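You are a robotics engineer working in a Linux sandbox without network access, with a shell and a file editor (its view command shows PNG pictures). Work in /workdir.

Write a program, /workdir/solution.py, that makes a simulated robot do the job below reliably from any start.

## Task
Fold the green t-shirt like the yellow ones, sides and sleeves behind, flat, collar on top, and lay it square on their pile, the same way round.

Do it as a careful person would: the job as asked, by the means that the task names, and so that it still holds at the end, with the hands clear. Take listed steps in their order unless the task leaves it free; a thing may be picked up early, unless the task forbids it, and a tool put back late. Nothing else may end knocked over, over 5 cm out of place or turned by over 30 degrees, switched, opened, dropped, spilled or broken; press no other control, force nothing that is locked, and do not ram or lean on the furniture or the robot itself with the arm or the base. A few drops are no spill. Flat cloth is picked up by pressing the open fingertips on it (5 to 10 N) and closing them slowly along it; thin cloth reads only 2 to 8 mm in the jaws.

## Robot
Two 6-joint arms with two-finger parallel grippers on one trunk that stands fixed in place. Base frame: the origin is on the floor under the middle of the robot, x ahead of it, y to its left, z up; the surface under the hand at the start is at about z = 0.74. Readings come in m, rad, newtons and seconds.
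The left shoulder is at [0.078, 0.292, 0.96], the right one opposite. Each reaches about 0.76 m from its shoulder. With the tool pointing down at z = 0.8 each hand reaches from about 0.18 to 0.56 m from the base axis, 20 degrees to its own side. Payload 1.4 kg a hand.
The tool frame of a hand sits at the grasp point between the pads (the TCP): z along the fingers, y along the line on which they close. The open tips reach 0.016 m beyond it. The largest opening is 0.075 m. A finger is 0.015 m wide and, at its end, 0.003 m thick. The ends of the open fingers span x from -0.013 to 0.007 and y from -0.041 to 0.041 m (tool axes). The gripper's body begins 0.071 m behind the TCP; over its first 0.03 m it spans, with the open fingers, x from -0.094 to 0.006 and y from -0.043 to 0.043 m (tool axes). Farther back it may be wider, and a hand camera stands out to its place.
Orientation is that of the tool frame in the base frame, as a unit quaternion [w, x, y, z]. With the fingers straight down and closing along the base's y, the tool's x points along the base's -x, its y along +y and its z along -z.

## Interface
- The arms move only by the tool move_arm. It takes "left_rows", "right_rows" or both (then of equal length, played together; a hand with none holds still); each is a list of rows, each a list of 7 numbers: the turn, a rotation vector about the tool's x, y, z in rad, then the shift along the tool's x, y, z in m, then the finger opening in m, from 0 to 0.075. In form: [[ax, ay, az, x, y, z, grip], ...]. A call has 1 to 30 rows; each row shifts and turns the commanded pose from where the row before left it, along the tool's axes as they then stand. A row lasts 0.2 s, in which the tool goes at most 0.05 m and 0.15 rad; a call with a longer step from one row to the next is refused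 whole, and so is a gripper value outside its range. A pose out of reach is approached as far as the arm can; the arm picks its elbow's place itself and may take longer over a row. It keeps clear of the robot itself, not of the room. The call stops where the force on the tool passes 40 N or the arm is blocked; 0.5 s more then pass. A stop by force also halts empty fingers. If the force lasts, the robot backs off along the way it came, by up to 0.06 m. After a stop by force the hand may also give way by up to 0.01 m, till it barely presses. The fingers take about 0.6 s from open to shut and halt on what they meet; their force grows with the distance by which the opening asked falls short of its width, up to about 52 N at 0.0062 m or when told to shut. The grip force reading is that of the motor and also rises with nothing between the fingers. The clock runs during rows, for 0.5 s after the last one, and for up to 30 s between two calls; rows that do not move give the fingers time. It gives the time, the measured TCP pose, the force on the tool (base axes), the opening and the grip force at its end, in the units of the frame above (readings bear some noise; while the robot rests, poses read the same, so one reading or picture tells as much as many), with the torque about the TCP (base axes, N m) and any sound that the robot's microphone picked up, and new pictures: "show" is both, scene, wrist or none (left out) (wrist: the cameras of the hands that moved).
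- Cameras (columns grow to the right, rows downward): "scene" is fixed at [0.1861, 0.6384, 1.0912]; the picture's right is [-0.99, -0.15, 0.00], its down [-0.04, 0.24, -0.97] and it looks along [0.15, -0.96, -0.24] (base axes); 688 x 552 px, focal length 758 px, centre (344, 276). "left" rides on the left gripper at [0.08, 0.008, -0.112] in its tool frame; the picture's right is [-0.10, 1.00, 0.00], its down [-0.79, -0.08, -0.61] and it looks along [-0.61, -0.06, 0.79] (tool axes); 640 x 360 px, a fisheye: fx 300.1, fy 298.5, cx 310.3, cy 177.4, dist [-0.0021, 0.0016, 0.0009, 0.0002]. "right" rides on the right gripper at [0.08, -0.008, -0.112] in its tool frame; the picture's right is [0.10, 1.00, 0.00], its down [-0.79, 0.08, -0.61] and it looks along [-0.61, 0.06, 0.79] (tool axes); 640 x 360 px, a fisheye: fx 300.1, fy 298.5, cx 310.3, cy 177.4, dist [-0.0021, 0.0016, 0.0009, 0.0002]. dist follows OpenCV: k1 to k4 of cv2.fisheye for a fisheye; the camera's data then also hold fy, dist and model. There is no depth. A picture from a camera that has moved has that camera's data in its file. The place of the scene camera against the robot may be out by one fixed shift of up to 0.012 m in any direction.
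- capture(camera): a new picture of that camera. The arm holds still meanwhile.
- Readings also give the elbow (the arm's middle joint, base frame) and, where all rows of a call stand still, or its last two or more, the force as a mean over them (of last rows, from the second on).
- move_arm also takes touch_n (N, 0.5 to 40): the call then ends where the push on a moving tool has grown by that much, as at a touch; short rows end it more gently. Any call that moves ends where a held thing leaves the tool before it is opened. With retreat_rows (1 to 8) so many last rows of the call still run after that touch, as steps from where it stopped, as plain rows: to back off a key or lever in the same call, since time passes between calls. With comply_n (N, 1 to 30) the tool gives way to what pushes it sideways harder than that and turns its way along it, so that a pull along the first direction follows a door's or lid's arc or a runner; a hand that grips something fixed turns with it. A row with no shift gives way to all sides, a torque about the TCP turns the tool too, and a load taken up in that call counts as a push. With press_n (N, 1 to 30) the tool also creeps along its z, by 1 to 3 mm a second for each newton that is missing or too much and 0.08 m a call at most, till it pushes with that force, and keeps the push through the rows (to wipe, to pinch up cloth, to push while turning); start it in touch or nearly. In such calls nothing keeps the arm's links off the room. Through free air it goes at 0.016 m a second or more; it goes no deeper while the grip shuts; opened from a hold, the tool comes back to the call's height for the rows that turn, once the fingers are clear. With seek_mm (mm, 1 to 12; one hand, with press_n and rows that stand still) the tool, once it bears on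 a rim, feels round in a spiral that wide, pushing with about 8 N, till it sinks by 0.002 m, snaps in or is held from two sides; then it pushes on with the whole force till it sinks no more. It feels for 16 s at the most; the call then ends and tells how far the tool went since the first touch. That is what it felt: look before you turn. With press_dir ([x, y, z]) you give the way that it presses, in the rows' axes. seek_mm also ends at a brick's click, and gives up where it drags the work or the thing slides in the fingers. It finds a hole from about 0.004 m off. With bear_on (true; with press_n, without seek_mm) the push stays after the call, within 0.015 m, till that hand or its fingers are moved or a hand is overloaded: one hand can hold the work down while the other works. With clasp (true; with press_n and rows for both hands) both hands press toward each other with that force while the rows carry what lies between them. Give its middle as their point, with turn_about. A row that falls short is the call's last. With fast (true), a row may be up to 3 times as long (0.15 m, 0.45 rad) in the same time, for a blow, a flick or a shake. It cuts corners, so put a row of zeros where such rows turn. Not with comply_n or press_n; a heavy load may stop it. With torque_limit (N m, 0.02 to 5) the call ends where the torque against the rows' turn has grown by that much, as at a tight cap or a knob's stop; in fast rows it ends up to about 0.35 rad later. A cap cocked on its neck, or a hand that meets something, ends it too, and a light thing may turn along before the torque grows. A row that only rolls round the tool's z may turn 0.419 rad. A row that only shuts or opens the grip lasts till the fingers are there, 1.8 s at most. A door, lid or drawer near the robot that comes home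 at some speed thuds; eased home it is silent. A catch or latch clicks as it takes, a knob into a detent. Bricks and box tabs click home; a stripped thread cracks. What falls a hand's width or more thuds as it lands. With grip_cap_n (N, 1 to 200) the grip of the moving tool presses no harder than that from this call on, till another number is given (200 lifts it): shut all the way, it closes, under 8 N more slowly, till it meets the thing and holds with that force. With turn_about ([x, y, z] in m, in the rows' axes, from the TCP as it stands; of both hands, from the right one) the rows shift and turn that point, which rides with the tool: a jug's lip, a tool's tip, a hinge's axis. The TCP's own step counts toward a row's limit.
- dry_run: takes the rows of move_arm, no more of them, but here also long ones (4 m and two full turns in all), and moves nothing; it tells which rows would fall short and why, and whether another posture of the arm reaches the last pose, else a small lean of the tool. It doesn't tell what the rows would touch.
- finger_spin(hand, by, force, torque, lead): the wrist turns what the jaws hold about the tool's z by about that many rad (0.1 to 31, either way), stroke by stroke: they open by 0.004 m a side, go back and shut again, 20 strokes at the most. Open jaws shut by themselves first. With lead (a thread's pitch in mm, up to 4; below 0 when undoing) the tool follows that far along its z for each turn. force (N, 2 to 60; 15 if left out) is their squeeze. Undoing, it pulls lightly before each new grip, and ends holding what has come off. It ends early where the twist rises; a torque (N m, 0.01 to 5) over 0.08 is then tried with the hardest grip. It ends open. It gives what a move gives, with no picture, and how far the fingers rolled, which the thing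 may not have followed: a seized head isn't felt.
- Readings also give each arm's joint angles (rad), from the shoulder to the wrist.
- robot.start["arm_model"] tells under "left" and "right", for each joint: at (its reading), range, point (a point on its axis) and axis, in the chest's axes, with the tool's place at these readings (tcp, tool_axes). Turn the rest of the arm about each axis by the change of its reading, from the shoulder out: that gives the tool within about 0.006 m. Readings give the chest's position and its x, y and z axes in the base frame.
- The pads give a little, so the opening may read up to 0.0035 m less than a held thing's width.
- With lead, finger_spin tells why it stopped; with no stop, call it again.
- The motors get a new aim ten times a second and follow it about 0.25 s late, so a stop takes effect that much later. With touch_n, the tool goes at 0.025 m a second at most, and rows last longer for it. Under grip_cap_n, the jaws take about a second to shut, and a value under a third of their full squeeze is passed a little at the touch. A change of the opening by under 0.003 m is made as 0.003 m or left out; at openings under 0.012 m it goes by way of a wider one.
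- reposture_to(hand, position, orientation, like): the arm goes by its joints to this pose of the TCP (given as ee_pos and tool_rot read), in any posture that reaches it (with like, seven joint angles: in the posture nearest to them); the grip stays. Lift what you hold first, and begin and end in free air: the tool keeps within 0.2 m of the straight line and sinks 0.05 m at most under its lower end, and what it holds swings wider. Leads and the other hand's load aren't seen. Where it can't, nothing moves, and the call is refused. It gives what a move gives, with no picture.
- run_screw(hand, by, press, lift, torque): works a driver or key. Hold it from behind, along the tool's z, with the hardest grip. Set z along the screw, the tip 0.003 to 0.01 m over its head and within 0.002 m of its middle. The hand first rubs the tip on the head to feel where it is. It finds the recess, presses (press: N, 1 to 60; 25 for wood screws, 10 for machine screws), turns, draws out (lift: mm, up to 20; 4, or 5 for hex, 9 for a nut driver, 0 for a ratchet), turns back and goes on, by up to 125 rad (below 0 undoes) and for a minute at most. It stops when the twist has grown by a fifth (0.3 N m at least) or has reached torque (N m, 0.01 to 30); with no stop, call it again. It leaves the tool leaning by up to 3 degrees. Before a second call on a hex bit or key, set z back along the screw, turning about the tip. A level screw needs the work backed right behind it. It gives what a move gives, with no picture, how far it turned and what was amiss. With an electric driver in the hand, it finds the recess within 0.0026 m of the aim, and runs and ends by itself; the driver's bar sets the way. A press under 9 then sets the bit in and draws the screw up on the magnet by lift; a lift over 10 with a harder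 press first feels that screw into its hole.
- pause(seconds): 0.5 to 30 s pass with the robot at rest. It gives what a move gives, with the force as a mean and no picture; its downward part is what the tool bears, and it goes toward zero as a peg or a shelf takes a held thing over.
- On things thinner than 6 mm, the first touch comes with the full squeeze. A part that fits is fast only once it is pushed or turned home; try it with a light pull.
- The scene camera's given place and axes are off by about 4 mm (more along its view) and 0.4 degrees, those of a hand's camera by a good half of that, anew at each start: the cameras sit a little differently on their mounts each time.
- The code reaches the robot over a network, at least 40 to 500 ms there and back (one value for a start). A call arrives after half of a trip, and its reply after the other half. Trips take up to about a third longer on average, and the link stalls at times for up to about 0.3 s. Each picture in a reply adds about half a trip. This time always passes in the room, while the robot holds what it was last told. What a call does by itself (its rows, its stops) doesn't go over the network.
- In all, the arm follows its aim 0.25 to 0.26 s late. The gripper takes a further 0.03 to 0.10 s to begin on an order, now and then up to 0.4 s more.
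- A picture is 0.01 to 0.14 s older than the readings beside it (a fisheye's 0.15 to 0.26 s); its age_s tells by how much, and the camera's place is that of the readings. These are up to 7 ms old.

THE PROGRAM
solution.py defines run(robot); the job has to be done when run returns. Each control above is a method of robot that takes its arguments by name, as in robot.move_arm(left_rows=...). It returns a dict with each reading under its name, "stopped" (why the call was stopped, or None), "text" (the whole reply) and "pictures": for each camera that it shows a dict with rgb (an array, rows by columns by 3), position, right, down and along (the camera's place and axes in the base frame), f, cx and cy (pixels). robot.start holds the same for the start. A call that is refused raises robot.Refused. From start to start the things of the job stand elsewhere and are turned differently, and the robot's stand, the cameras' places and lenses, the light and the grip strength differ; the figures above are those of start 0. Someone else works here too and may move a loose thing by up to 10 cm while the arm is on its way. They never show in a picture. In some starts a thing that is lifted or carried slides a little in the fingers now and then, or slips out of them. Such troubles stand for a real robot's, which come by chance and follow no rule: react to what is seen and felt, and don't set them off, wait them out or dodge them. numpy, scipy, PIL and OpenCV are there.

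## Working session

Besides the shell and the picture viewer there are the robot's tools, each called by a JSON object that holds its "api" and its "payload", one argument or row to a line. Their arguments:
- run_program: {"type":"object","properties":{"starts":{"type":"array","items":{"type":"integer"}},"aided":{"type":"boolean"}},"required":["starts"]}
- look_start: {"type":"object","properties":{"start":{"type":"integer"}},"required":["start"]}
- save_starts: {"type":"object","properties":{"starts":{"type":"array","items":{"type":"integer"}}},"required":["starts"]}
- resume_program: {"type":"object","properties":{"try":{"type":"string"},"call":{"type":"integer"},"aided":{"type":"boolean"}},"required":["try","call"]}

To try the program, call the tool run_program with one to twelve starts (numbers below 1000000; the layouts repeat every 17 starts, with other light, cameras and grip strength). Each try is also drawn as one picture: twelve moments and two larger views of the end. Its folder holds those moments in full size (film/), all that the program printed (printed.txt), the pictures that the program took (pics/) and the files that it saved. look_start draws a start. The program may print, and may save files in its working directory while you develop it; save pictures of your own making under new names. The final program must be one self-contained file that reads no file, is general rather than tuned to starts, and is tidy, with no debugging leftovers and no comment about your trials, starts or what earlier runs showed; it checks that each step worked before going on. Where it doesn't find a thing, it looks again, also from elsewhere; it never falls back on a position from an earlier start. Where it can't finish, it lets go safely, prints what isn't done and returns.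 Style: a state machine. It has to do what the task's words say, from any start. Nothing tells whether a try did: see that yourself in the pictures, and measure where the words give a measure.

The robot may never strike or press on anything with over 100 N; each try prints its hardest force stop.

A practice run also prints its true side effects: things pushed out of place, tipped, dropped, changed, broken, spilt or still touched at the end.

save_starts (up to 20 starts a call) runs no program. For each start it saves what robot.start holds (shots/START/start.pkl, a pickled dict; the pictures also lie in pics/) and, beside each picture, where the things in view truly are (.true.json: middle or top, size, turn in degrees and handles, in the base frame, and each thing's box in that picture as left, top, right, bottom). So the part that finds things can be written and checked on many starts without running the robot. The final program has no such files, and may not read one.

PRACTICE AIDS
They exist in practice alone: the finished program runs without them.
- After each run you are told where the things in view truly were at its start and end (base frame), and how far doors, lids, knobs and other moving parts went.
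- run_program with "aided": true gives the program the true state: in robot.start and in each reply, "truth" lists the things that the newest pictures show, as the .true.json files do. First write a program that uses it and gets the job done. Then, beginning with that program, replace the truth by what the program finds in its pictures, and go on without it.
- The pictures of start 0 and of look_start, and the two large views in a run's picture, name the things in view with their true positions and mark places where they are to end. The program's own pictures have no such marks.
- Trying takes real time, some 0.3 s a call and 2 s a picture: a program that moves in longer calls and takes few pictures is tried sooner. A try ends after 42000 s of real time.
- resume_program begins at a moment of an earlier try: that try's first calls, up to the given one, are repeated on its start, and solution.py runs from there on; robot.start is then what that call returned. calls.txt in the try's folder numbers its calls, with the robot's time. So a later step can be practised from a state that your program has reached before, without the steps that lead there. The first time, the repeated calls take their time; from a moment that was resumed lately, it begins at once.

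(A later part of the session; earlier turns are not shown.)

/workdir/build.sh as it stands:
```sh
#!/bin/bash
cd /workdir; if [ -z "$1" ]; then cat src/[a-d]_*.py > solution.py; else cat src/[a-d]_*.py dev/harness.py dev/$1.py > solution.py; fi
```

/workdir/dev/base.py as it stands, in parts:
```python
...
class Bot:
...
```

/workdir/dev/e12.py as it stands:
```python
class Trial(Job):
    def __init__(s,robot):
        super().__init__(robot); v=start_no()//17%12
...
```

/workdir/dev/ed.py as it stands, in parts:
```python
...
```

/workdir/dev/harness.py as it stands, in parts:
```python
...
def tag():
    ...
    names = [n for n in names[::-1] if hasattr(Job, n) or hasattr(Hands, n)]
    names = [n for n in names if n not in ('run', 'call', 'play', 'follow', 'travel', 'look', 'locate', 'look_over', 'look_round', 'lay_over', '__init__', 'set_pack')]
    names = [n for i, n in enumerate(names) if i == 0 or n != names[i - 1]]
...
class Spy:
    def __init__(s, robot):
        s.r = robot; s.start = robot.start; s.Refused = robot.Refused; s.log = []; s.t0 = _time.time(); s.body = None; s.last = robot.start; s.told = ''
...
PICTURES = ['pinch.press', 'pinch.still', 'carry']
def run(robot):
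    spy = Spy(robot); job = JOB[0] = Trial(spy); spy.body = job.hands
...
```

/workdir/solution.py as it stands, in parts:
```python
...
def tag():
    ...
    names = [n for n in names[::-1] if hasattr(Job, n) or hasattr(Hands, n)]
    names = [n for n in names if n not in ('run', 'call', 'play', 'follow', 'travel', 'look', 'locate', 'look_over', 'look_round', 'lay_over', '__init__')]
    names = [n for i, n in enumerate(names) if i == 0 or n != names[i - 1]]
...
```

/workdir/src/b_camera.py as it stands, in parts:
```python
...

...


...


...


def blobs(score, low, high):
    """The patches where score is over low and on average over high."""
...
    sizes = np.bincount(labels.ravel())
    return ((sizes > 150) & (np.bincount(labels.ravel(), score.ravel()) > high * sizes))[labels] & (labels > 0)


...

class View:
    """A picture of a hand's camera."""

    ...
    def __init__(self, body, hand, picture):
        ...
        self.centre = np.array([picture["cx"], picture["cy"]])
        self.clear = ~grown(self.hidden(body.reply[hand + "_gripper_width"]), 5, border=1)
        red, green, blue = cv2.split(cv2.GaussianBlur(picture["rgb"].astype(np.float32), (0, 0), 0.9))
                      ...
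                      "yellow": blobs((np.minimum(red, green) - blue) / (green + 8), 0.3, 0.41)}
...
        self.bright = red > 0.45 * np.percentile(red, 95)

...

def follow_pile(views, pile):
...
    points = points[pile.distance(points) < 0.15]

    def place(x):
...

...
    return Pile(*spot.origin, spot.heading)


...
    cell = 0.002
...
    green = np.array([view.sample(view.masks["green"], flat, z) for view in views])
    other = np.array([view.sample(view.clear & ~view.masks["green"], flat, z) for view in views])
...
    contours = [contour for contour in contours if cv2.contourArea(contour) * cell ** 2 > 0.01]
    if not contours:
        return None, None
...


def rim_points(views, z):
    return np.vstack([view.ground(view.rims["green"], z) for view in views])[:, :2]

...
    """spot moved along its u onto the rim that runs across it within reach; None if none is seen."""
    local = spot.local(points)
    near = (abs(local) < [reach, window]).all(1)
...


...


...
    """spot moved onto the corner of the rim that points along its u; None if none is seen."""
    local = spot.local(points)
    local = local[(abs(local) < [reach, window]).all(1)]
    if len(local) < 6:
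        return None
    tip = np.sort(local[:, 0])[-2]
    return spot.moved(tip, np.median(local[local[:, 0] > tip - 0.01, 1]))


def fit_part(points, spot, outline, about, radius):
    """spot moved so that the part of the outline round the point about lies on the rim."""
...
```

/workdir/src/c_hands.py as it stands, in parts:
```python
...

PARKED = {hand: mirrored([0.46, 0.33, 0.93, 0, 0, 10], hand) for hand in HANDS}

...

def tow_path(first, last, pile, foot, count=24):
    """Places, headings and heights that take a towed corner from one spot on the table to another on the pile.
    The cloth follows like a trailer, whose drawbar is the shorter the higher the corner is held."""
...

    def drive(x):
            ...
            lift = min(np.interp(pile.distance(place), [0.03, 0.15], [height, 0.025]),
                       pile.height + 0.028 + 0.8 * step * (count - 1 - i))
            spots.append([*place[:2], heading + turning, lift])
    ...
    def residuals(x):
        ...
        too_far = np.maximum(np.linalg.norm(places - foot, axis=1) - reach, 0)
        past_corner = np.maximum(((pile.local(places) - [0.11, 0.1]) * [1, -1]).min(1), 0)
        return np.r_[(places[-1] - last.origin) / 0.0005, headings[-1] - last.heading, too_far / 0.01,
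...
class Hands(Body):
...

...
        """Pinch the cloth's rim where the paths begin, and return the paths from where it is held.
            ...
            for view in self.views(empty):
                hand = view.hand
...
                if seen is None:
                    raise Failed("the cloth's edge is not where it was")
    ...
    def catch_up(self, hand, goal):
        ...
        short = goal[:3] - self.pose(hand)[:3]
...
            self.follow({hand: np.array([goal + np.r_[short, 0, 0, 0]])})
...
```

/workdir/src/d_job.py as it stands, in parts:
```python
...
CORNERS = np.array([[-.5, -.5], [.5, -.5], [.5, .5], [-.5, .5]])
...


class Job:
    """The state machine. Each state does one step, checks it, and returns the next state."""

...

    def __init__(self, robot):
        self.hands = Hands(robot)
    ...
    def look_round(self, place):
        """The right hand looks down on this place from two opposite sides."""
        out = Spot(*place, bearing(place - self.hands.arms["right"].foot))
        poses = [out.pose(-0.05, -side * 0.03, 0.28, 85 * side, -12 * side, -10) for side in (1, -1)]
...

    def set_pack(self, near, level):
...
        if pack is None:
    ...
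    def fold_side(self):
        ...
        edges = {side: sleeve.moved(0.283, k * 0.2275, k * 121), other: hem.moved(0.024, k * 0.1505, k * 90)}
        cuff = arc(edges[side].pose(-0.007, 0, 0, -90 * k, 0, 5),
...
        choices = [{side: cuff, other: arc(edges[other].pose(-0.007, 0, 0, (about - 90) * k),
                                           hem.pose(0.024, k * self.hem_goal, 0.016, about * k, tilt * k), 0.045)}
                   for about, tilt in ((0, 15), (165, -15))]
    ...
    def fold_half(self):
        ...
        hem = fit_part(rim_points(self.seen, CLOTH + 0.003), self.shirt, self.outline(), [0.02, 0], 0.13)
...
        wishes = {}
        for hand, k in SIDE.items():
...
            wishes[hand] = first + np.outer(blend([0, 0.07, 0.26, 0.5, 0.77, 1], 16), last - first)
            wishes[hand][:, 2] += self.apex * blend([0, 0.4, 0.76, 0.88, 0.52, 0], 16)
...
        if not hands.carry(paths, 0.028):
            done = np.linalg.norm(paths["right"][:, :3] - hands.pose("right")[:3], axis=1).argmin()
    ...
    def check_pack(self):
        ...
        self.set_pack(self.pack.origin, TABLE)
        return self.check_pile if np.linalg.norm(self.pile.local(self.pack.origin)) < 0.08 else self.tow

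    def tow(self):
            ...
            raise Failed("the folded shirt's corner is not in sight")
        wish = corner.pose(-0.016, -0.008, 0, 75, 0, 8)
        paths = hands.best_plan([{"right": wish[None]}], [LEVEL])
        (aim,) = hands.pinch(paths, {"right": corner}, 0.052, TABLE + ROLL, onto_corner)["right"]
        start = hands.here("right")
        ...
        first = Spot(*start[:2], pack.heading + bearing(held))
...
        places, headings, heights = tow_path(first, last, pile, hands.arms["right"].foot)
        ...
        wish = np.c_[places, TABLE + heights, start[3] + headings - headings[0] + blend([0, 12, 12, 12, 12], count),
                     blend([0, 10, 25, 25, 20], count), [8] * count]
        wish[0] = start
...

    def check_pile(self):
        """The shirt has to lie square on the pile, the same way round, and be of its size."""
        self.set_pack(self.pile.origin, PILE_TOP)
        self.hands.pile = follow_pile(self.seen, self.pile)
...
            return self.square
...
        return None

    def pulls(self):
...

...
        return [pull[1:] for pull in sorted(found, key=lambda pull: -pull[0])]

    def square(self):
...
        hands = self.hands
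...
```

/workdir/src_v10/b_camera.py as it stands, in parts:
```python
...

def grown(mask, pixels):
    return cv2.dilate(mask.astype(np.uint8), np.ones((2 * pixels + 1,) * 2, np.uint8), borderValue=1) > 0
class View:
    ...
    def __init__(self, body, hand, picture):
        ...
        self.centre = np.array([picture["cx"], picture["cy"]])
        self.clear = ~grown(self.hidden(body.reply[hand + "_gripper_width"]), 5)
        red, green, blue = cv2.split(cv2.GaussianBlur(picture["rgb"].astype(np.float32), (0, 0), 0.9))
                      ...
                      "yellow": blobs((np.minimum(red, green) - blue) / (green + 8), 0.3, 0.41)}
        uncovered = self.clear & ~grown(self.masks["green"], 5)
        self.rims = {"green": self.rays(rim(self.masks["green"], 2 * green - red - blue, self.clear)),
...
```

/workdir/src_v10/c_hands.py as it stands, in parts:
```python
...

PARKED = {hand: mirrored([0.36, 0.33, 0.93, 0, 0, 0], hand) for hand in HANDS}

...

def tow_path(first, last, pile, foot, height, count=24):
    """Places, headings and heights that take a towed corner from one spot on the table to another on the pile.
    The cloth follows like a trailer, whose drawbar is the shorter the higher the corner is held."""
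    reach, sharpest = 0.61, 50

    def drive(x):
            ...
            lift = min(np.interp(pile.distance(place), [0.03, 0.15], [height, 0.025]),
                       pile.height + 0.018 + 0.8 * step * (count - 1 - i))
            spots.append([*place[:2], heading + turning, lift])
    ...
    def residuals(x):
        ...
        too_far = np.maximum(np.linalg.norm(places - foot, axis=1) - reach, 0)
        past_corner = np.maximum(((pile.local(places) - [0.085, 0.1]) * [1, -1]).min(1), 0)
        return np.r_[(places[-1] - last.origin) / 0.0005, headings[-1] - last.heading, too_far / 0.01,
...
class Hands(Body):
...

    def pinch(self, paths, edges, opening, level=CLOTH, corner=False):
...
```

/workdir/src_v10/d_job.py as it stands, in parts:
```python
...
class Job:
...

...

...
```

View /workdir/dev/v.png

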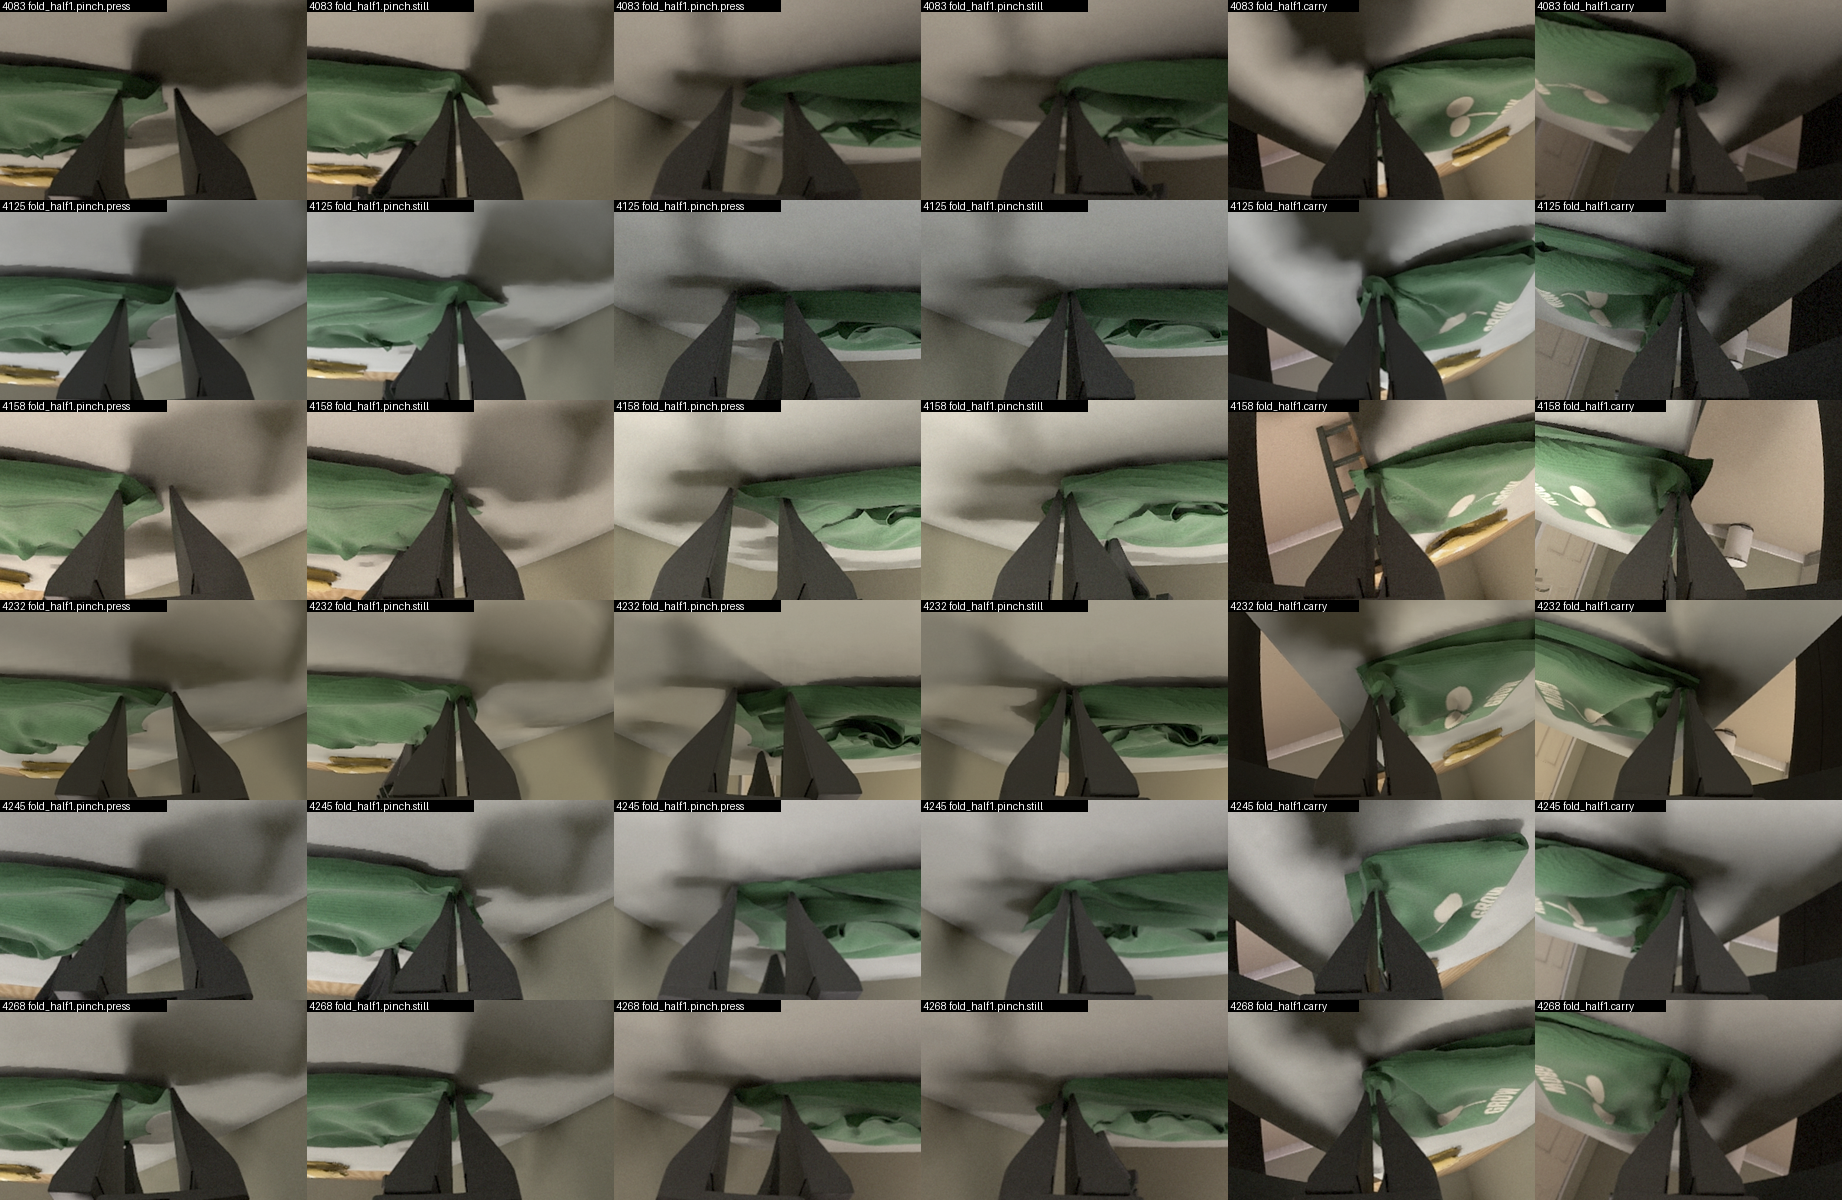

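```bash
cd /workdir
python - <<'E'
exec(open('dev/ed.py').read())
between(B,"def follow_pile","def rim_points",'''def follow_pile(views, pile):
    """The covered pile, moved as little as takes in all the yellow that shows beside the green."""
    points = np.vstack([view.ground(view.rims["under green"], PILE_RIM) for view in views])
    points = points[pile.distance(points) < 0.15]

    def place(x):
        return pile.moved(*x * [0.01, 0.01, 2])

    spot = place(settle(lambda x: np.maximum(outside(place(x).local(points), FOLDED) - 0.006, 0) / 0.002, [2] * 3))
    return Pile(*spot.origin, spot.heading)


def find_pack(views, expected, z):
    """The rectangle round the folded shirt: its middle, headed about as expected, and its size."""
    cell = 0.002
    flat = expected.world(np.dstack(np.mgrid[-0.3:0.3:cell, -0.3:0.3:cell]))
    green = np.array([view.sample(view.masks["green"], flat, z) for view in views])
    other = np.array([view.sample(view.clear & ~view.masks["green"], flat, z) for view in views])
    contours = cv2.findContours(cleaned(green.any(0) & ~other.any(0)), cv2.RETR_EXTERNAL, cv2.CHAIN_APPROX_SIMPLE)[0]
    contours = [contour for contour in contours if cv2.contourArea(contour) * cell ** 2 > 0.01]
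    if not contours:
        return None, None
    columns, rows = cv2.convexHull(max(contours, key=cv2.contourArea))[:, 0].T
    hull = flat[rows, columns]
    sides = (hull - np.roll(hull, 1, 0)) @ expected.axes @ [1, 1j]
    spot = expected.moved(0, 0, np.angle((sides ** 4 / abs(sides) ** 2.7).sum(), deg=True) / 4)
    local = spot.local(hull)
    return spot.moved(*(local.min(0) + local.max(0)) / 2), np.ptp(local, axis=0) + cell


''')
sub(B,'''def blobs(score, low, high):
    """The patches where score is over low and on average over high."""
    mask = cv2.morphologyEx((score > low).astype(np.uint8), cv2.MORPH_OPEN, np.ones((3, 3), np.uint8))
    _, labels = cv2.connectedComponents(mask)
''','''def cleaned(mask):
    return cv2.morphologyEx(mask.astype(np.uint8), cv2.MORPH_OPEN, np.ones((3, 3), np.uint8))


def grown(mask, pixels, border=0):
    return cv2.dilate(mask.astype(np.uint8), np.ones((2 * pixels + 1,) * 2, np.uint8), borderValue=border) > 0


def touching(mask, other):
    """The patches of mask that reach into other."""
    _, labels = cv2.connectedComponents(mask.astype(np.uint8))
    return mask & np.isin(labels, labels[mask & other])


def blobs(score, low, high):
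    """The patches where score is over low and on average over high."""
    _, labels = cv2.connectedComponents(cleaned(score > low))
''')
between(B,"def grown(mask, pixels):","class View","")
sub(B,'''_gripper_width"]), 5)''','''_gripper_width"]), 5, border=1)''')
between(B,'''        uncovered = self.clear''','''        self.bright''','''        covered = grown(self.masks["green"], 5)
        rims = {"green": rim(self.masks["green"], 2 * green - red - blue, self.clear),
                "yellow": rim(self.masks["yellow"], green - blue, self.clear & ~covered),
                "under green": rim(touching(self.masks["yellow"], covered), green - blue, self.clear & ~covered)}
        self.rims = {name: self.rays(pixels) for name, pixels in rims.items()}
''')
between(B,"def onto_rim","def fit_part",'''def onto_rim(points, spot, window=0.012, reach=0.025, share=50):
    """spot moved along its u onto the rim that runs across it within reach; None if none is seen."""
    local = spot.local(points)
    near = (abs(local) < [reach, window]).all(1)
    return spot.moved(np.percentile(local[near, 0], share), 0) if near.sum() >= 3 else None


def onto_fold(points, spot):
    """The same for the shirt's fold, whose rim is notched by the print."""
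    return onto_rim(points, spot, 0.045, share=85)


def onto_corner(points, spot, window=0.035, reach=0.03):
    """spot moved onto the corner of the rim that points along its u; None if none is seen."""
    local = spot.local(points)
    local = local[(abs(local) < [reach, window]).all(1)]
    if len(local) < 6:
        return None
    tip = np.sort(local[:, 0])[-2]
    return spot.moved(tip, np.median(local[local[:, 0] > tip - 0.01, 1]))


''')
sub(C,"mirrored([0.36, 0.33, 0.93, 0, 0, 0], hand)","mirrored([0.46, 0.33, 0.93, 0, 0, 10], hand)")
sub(C,"def pinch(self, paths, edges, opening, level=CLOTH, corner=False):","def pinch(self, paths, edges, opening, level=CLOTH, onto=onto_rim):")
sub(C,'''                hand, points = view.hand, rim_points([view], level)
                seen = onto_corner(points, edges[hand], 0.035, 0.03) if corner else onto_rim(points, edges[hand], 0.012, 0.025)
''','''                hand = view.hand
                seen = onto(rim_points([view], level), edges[hand])
''')
sub(C,"if np.linalg.norm(short[:2]) > 0.004:","if np.linalg.norm(short) > 0.004:")
sub(C,"def tow_path(first, last, pile, foot, height, count=24):","def tow_path(first, last, pile, foot, count=24):")
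sub(C,"    reach, sharpest = 0.61, 50\n","    reach, sharpest, height = 0.61, 50, 0.105\n")
sub(C,"pile.height + 0.018 + 0.8","pile.height + 0.028 + 0.8")
sub(C,"pile.local(places) - [0.085, 0.1]","pile.local(places) - [0.11, 0.1]")
between(D,"# Where a pinch takes all layers","class Job",'''SHORT = 0.04            # the tow ends this far short, which leaves room for a last, measured pull


''')
between(D,"    apex, hold_v, splay","    def __init__",'''    cuff_goal, cuff_apex, cuff_tilt, hem_goal = (0.29, 0.018), 0.1, 0, 0.034
    apex, overhang = 0.17, 0.018
    pull_inside, pull_opening, pull_lift = 0.018, 0.05, 0.02

''')
sub(D,'''    def set_pack(self, near, level):
        pack, size = find_pack(self.look_round(near), near, level + ROLL)''','''    def set_pack(self, near, level):
        pack, size = find_pack(self.look_round(near), self.pack, level + ROLL)''')
sub(D,'''        cuff = arc(edges[side].pose(-0.007, 0, 0, -90 * k, 0, 5), self.shirt.pose(0.29, -k * 0.018, 0.02, -20 * k, 0, 10), 0.1)''',
'''        cuff = arc(edges[side].pose(-0.007, 0, 0, -90 * k, 0, 5),
                   self.shirt.pose(self.cuff_goal[0], -k * self.cuff_goal[1], 0.02, -20 * k, self.cuff_tilt * k, 10), self.cuff_apex)''')
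sub(D,"hem.pose(0.024, k * 0.047, 0.016, about * k, tilt * k), 0.038)","hem.pose(0.024, k * self.hem_goal, 0.016, about * k, tilt * k), 0.045)")
between(D,"        edges = {hand: self.neck.moved(0.3854","        if not hands.carry(paths, 0.028)",'''        edges = {hand: self.neck.moved(0.382, k * 0.072, k * 15) for hand, k in SIDE.items()}
        wishes = {}
        for hand, k in SIDE.items():
            first = edges[hand].pose(-0.01, 0, 0, -90 * k, 0, 20)
            last = hem.pose(0.039 - self.overhang, k * 0.066, 0.03, -95 * k, 20 * k, 25)
            wishes[hand] = first + np.outer(blend([0, 0.07, 0.26, 0.5, 0.77, 1], 16), last - first)
            wishes[hand][:, 2] += self.apex * blend([0, 0.4, 0.76, 0.88, 0.52, 0], 16)
        paths = hands.pinch(hands.best_plan([wishes], [LEVEL, LOOSE, LOOSE]), edges, 0.032, CLOTH + 0.001)
''')
sub(D,"self.pile.local(self.pack.origin)) < 0.07","self.pile.local(self.pack.origin)) < 0.08")
sub(D,"corner.pose(-self.tow_inside,","corner.pose(-0.016,")
sub(D,'''self.tow_opening, TABLE + ROLL, corner=True)''','''0.052, TABLE + ROLL, onto_corner)''')
sub(D,"last = Spot(*pile.world(held), first.heading + turning)","last = Spot(*pile.world(held + [SHORT, 0]), first.heading + turning)")
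sub(D,'''hands.arms["right"].foot, self.tow_height)''','''hands.arms["right"].foot)''')
sub(D,"self.tow_tilt * blend([0, 0.4, 1, 1, 1], count)","blend([0, 10, 25, 25, 20], count)")
between(D,"    def check_pile(self):","def run(robot)",'''    def check_pile(self):
        """The shirt has to lie square on the pile, the same way round, and be of its size."""
        self.set_pack(self.pile.origin, PILE_TOP)
        self.hands.pile = follow_pile(self.seen, self.pile)
        if self.tried(self.square) < 3 and self.pulls():
            return self.square
        wanted = np.array([Pile.length, Pile.width])
        off = abs(self.pile.local(self.pack.world(CORNERS * self.size)) - CORNERS * wanted).max()
        print("Done: the folded shirt lies square on the pile." if max(off, *abs(self.size - wanted)) < 0.025 else
              "Not done: the folded shirt lies on the pile, but does not match it.",
              f"It measures {100 * self.size[1]:.1f} by {100 * self.size[0]:.1f} cm;",
              f"its edges are up to {100 * off:.1f} cm off the pile's.")
        return None

    def pulls(self):
        """Places on the fold, each with the pull there that would square the shirt better; the best comes first.

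        Only the fold gives a hold on all layers. A pull moves the shirt along it and turns it by its moment."""
        gyration, lever, found = 0.06, 0.1, []
        turning = wrapped(self.pile.heading - self.pack.heading)
        midway = self.pack.moved(0, 0, turning / 2)
        needed = np.r_[midway.local(self.pile.origin), lever * np.radians(turning)]
        for v in np.linspace(-0.06, 0.06, 13):
            hold = np.array([0.015 - self.size[0] / 2, v])
            across = np.array([-v, hold[0]])
            ways = np.radians(bearing(hold) + np.arange(-24, 25, 3))
            forces = np.c_[np.cos(ways), np.sin(ways)]
            motions = np.c_[forces, lever * forces @ across / gyration ** 2]
            motion = max(motions / np.linalg.norm(motions, axis=1, keepdims=True), key=needed.dot)
            motion = motion * max(motion @ needed, 0)
            gain = np.linalg.norm(needed) - np.linalg.norm(needed - motion)
            if gain > 0.009:
                pull = midway.axes @ (motion[:2] + across * motion[2] / lever)
                found.append((gain - 0.03 * abs(v), self.pack.moved(-self.size[0] / 2, v, 180), pull))
        return [pull[1:] for pull in sorted(found, key=lambda pull: -pull[0])]

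    def square(self):
        """Pinch the shirt's fold and draw it into line with the pile."""
        hands = self.hands
        for edge, pull in self.pulls():
            outward, choices = edge.axes[:, 0], []
            for side in (1, -1):
                first = edge.pose(-self.pull_inside, 0, Pile.height + 0.008, 90 * side)
                last = raised(first, self.pull_lift) + np.r_[pull - 0.007 * outward, 0, 0, 12 * side, 0]
                choices.append({"right": arc(first, last, 0.008, 5)})
            try:
                paths = hands.best_plan(choices, [LEVEL, [5, 15, 15]])
            except Failed:
                continue
            paths = hands.pinch(paths, {"right": edge}, self.pull_opening, PILE_TOP + ROLL, onto_fold)
            if hands.carry(paths, 0.012):
                hands.catch_up("right", paths["right"][-1])
            hands.release({"right": np.r_[0.04 * outward, 0.012]}, 0.035)
            return self.check_pile
        raise Failed("the hand does not reach the shirt's fold")


''')
open('dev/e12.py','w').write('''class Trial(Job):
    def __init__(s,robot):
        super().__init__(robot); v=start_no()//17%12
        s.cuff_goal,s.cuff_apex,s.cuff_tilt=[((.29,.018),.1,0),((.28,.026),.122,0),((.28,.026),.11,18)][v%3]
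        s.pull_inside,s.pull_opening=[(.018,.05),(.012,.038)][v%2]
        s.pull_lift=[.02,.012][v//2%2]
''')
sub('dev/harness.py',"'lay_over', '__init__')","'lay_over', '__init__', 'set_pack')")
E
cat dev/fake.py dev/fake_hooks.py; cd dev; sed -i "s/S,size=find_pack(V,np.array(d\['job'\]\['pile' if onp else 'pack'\]\[:2\]),z)/S,size=find_pack(V,Spot(*d['job']['pile' if onp else 'pack']),z)/" c14.py; sed -i "s/np.array(C\[-1\]\['job'\]\['pack'\]\[:2\])/Spot(*C[-1]['job']['pack'])/" c22.py;  OMP_NUM_THREADS=1 python c14.py 016 all 6 check_pile1
```

```text
"""Kinematics-only stand-in for the robot with drawn pictures of an ideal cloth, to catch errors before a real try."""
import sys,os,pickle,json,time,numpy as np,cv2
sys.path.insert(0,'/workdir')
import solution as S
from scipy.spatial.transform import Rotation as Rot
HANDS=S.HANDS; quat2R=lambda q:Rot.from_quat([*q[1:],q[0]]).as_matrix()
def shirt_truth(t):
    c=np.array(t['own_corners']+[t['neck']])[:,:2]; M=np.array([[0,-.1507],[0,.1507],[.306,.2303],[.306,-.2303],[.385,0]])
    a=M-M.mean(0); b=c-c.mean(0); ang=np.arctan2((a[:,0]*b[:,1]-a[:,1]*b[:,0]).sum(),(a*b).sum()); return S.Spot(*c.mean(0),np.degrees(ang)).moved(*-M.mean(0))
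class Fake:
    class Refused(Exception): pass
    z=.742; print=None
    def __init__(s,k):
        s.start=pickle.load(open(f'/workdir/shots/{k%17}/start.pkl','rb'))
        T=s.start['truth']=sum([json.load(open(f'/workdir/shots/{k%17}/pics/000_{c}.true.json'))['things'] for c in('right','left','scene')],[]); s.cur=dict(s.start)
        s.green=shirt_truth([t for t in T if 'green' in t['name']][0]).world(S.SHIRT); y=[t for t in T if 'yellow' in t['name'] and t['centre'][2]>.76][0]; s.Q=S.Spot(*y['centre'][:2],y['yaw']+90)
        b=S.Body(s); s.V={h:S.View(b,h,s.start['pictures'][h]) for h in HANDS}; px=np.dstack(np.meshgrid(np.arange(640.),np.arange(360.))).reshape(-1,2); s.rays={h:v.rays(px) for h,v in s.V.items()}
        s.start['pictures']={h:s.draw(h) for h in HANDS}
    def draw(s,h):
        v=s.V[h]; v.place,v.frame=np.array(s.cur[h+'_ee_pos']),quat2R(s.cur[h+'_tool_rot']); im=np.full((360,640,3),(190,185,180),np.uint8)
        pr=[[-.08,-.03],[-.02,-.03],[-.02,.03],[-.08,.03]]
        for poly,z,c in sorted([(s.green,s.z,(60,110,65)),(s.Q.world(S.FOLDED),.771,(210,170,70)),(s.Q.world(pr),.772,(230,225,220))]+([(s.print.world(pr),s.z+.001,(230,225,220))] if s.print else []),key=lambda a:a[1]):
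            m=cv2.fillPoly(np.zeros((2000,2000),np.uint8),[((poly+1)*1000).astype(np.int32)],1); g=((v.ground(s.rays[h],z)[:,:2]+1)*1000).astype(np.float32).reshape(360,640,2)
            im[cv2.remap(m,g[...,0],g[...,1],cv2.INTER_NEAREST)>0]=c
        p,a=v.camera(); return dict(v.picture,rgb=im,position=p,right=a[:,0],down=a[:,1],along=a[:,2])
    def move_arm(s,**kw):
        c=dict(s.cur)
        for h in HANDS:
            rows=kw.get(h+'_rows')
            if not rows: continue
            assert len(rows)<=30; json.dumps(rows)
            p=np.array(c[h+'_ee_pos']); R=quat2R(c[h+'_tool_rot'])
            for r in rows:
                assert np.linalg.norm(r[:3])<=0.15*(3 if kw.get('fast') else 1) and np.linalg.norm(r[3:6])<=0.05*(3 if kw.get('fast') else 1) and 0<=r[6]<=0.075,r
                p=p+R@r[3:6]; R=R@S.turn(r[:3])
            if 'press_n' in kw: p=p+R[:,2]*.004; c[h+'_wrist_force']=[0,0,7.]
            q=Rot.from_matrix(R).as_quat(); c[h+'_ee_pos']=list(p); c[h+'_tool_rot']=[q[3],*q[:3]]; c[h+'_gripper_width']=max(r[6],0.004); n=len(rows)
        c['time']+=0.2*n+0.8; s.cur=c; c['pictures']={h:s.draw(h) for h in HANDS if kw.get(h+'_rows') and kw.get('show')}; return c
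    def capture(s,camera): return {'pictures':{camera:s.draw(camera)},'truth':s.cur['truth'],'stopped':None}
    def pause(s,seconds): return s.cur
if __name__=='__main__':
    exec(open('/workdir/dev/fake_hooks.py').read())
    def bp(s,c,l,f=S.Body.plan):
        r=f(s,c,l); S.say('  COST',S.tag(),round(r[1],1)); return r
    S.Body.plan=bp; S.Spy.save=lambda s:None
    for k in map(int,sys.argv[1:]):
        d=f'/tmp/fake/start{k}'; os.makedirs(d,exist_ok=True); os.chdir(d); S._out=None; t=time.process_time()
        F=Fake(k); S.run(F); T=open('say.txt').read().split('\n'); print(k,k%17,'t=%.0f cpu=%.0f'%(F.cur['time'],time.process_time()-t),[l for l in T if 'PRINT' in l][:3],' '.join(':'.join(l.split()[1:]) for l in T if 'COST' in l and float(l.split()[-1])>12))
def locate(s,f=S.Job.locate):
    F.green=s.shirt.world(s.outline()); F.print=None
    if not s.spread and not s.tried(s.tuck) and k%2: F.green=s.shirt.world(np.clip(S.SHIRT,[-1,-.087],[1,.087])+np.outer(np.arange(19)==18,[0,.06]))
    return f(s)
PK=np.array([[-.093,-.088],[.075,-.088],[.093,-.05],[.093,.05],[.075,.088],[-.093,.088]])
def check_pack(s,f=S.Job.check_pack):
    F.green=s.pack.world(PK); F.print=s.pack; F.z=.75; return f(s)
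def check_pile(s,f=S.Job.check_pile):
    K=s.pile.moved(*np.random.RandomState(k+s.tried(s.square)).randn(3)*[.012,.012,6]*(s.tried(s.square)<2)); F.green=K.world(PK); F.print=K; F.z=.791; return f(s)
S.Job.locate=locate; S.Job.check_pack=check_pack; S.Job.check_pile=check_pile; S.PICTURES.clear()
```

View /workdir/dev/v.png

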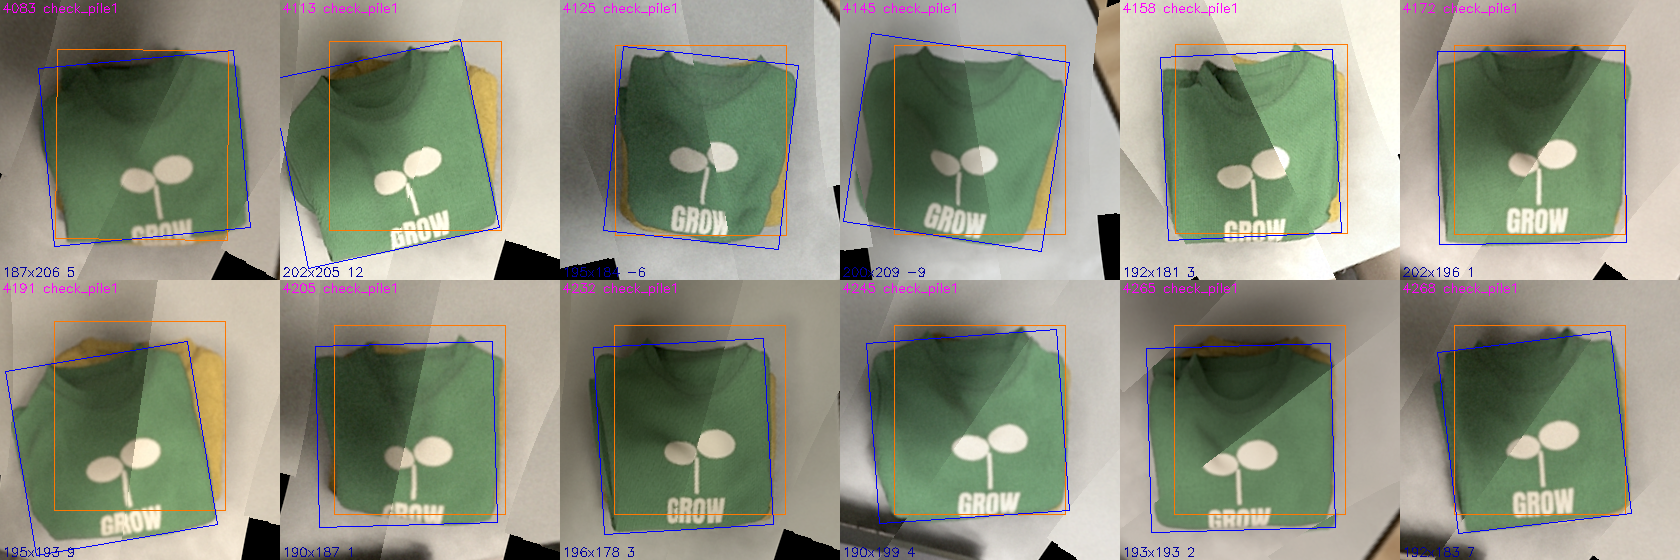

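```bash
cd /workdir && ls && cat build.sh && cat dev/fake_hooks.py && cat dev/e12.py && wc -l src/*
```

```text
build.sh
dev
mkres.py
pics
runs
shots
solution.py
src
src_v10
src_v9
start0
#!/bin/bash
cd /workdir; if [ -z "$1" ]; then cat src/[a-d]_*.py > solution.py; else cat src/[a-d]_*.py dev/harness.py dev/$1.py > solution.py; fi
def locate(s,f=S.Job.locate):
    F.green=s.shirt.world(s.outline()); F.print=None
    if not s.spread and not s.tried(s.tuck) and k%2: F.green=s.shirt.world(np.clip(S.SHIRT,[-1,-.087],[1,.087])+np.outer(np.arange(19)==18,[0,.06]))
    return f(s)
PK=np.array([[-.093,-.088],[.075,-.088],[.093,-.05],[.093,.05],[.075,.088],[-.093,.088]])
def check_pack(s,f=S.Job.check_pack):
    F.green=s.pack.world(PK); F.print=s.pack; F.z=.75; return f(s)
def check_pile(s,f=S.Job.check_pile):
    K=s.pile.moved(*np.random.RandomState(k+s.tried(s.square)).randn(3)*[.012,.012,6]*(s.tried(s.square)<2)); F.green=K.world(PK); F.print=K; F.z=.791; return f(s)
S.Job.locate=locate; S.Job.check_pack=check_pack; S.Job.check_pile=check_pile; S.PICTURES.clear()
class Trial(Job):
    def __init__(s,robot):
        super().__init__(robot); v=start_no()//17%12
        s.cuff_goal,s.cuff_apex,s.cuff_tilt=[((.29,.018),.1,0),((.28,.026),.122,0),((.28,.026),.11,18)][v%3]
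        s.pull_inside,s.pull_opening=[(.018,.05),(.012,.038)][v%2]
        s.pull_lift=[.02,.012][v//2%2]
  336 src/a_motion.py
  323 src/b_camera.py
  182 src/c_hands.py
  338 src/d_job.py
 1179 total
```

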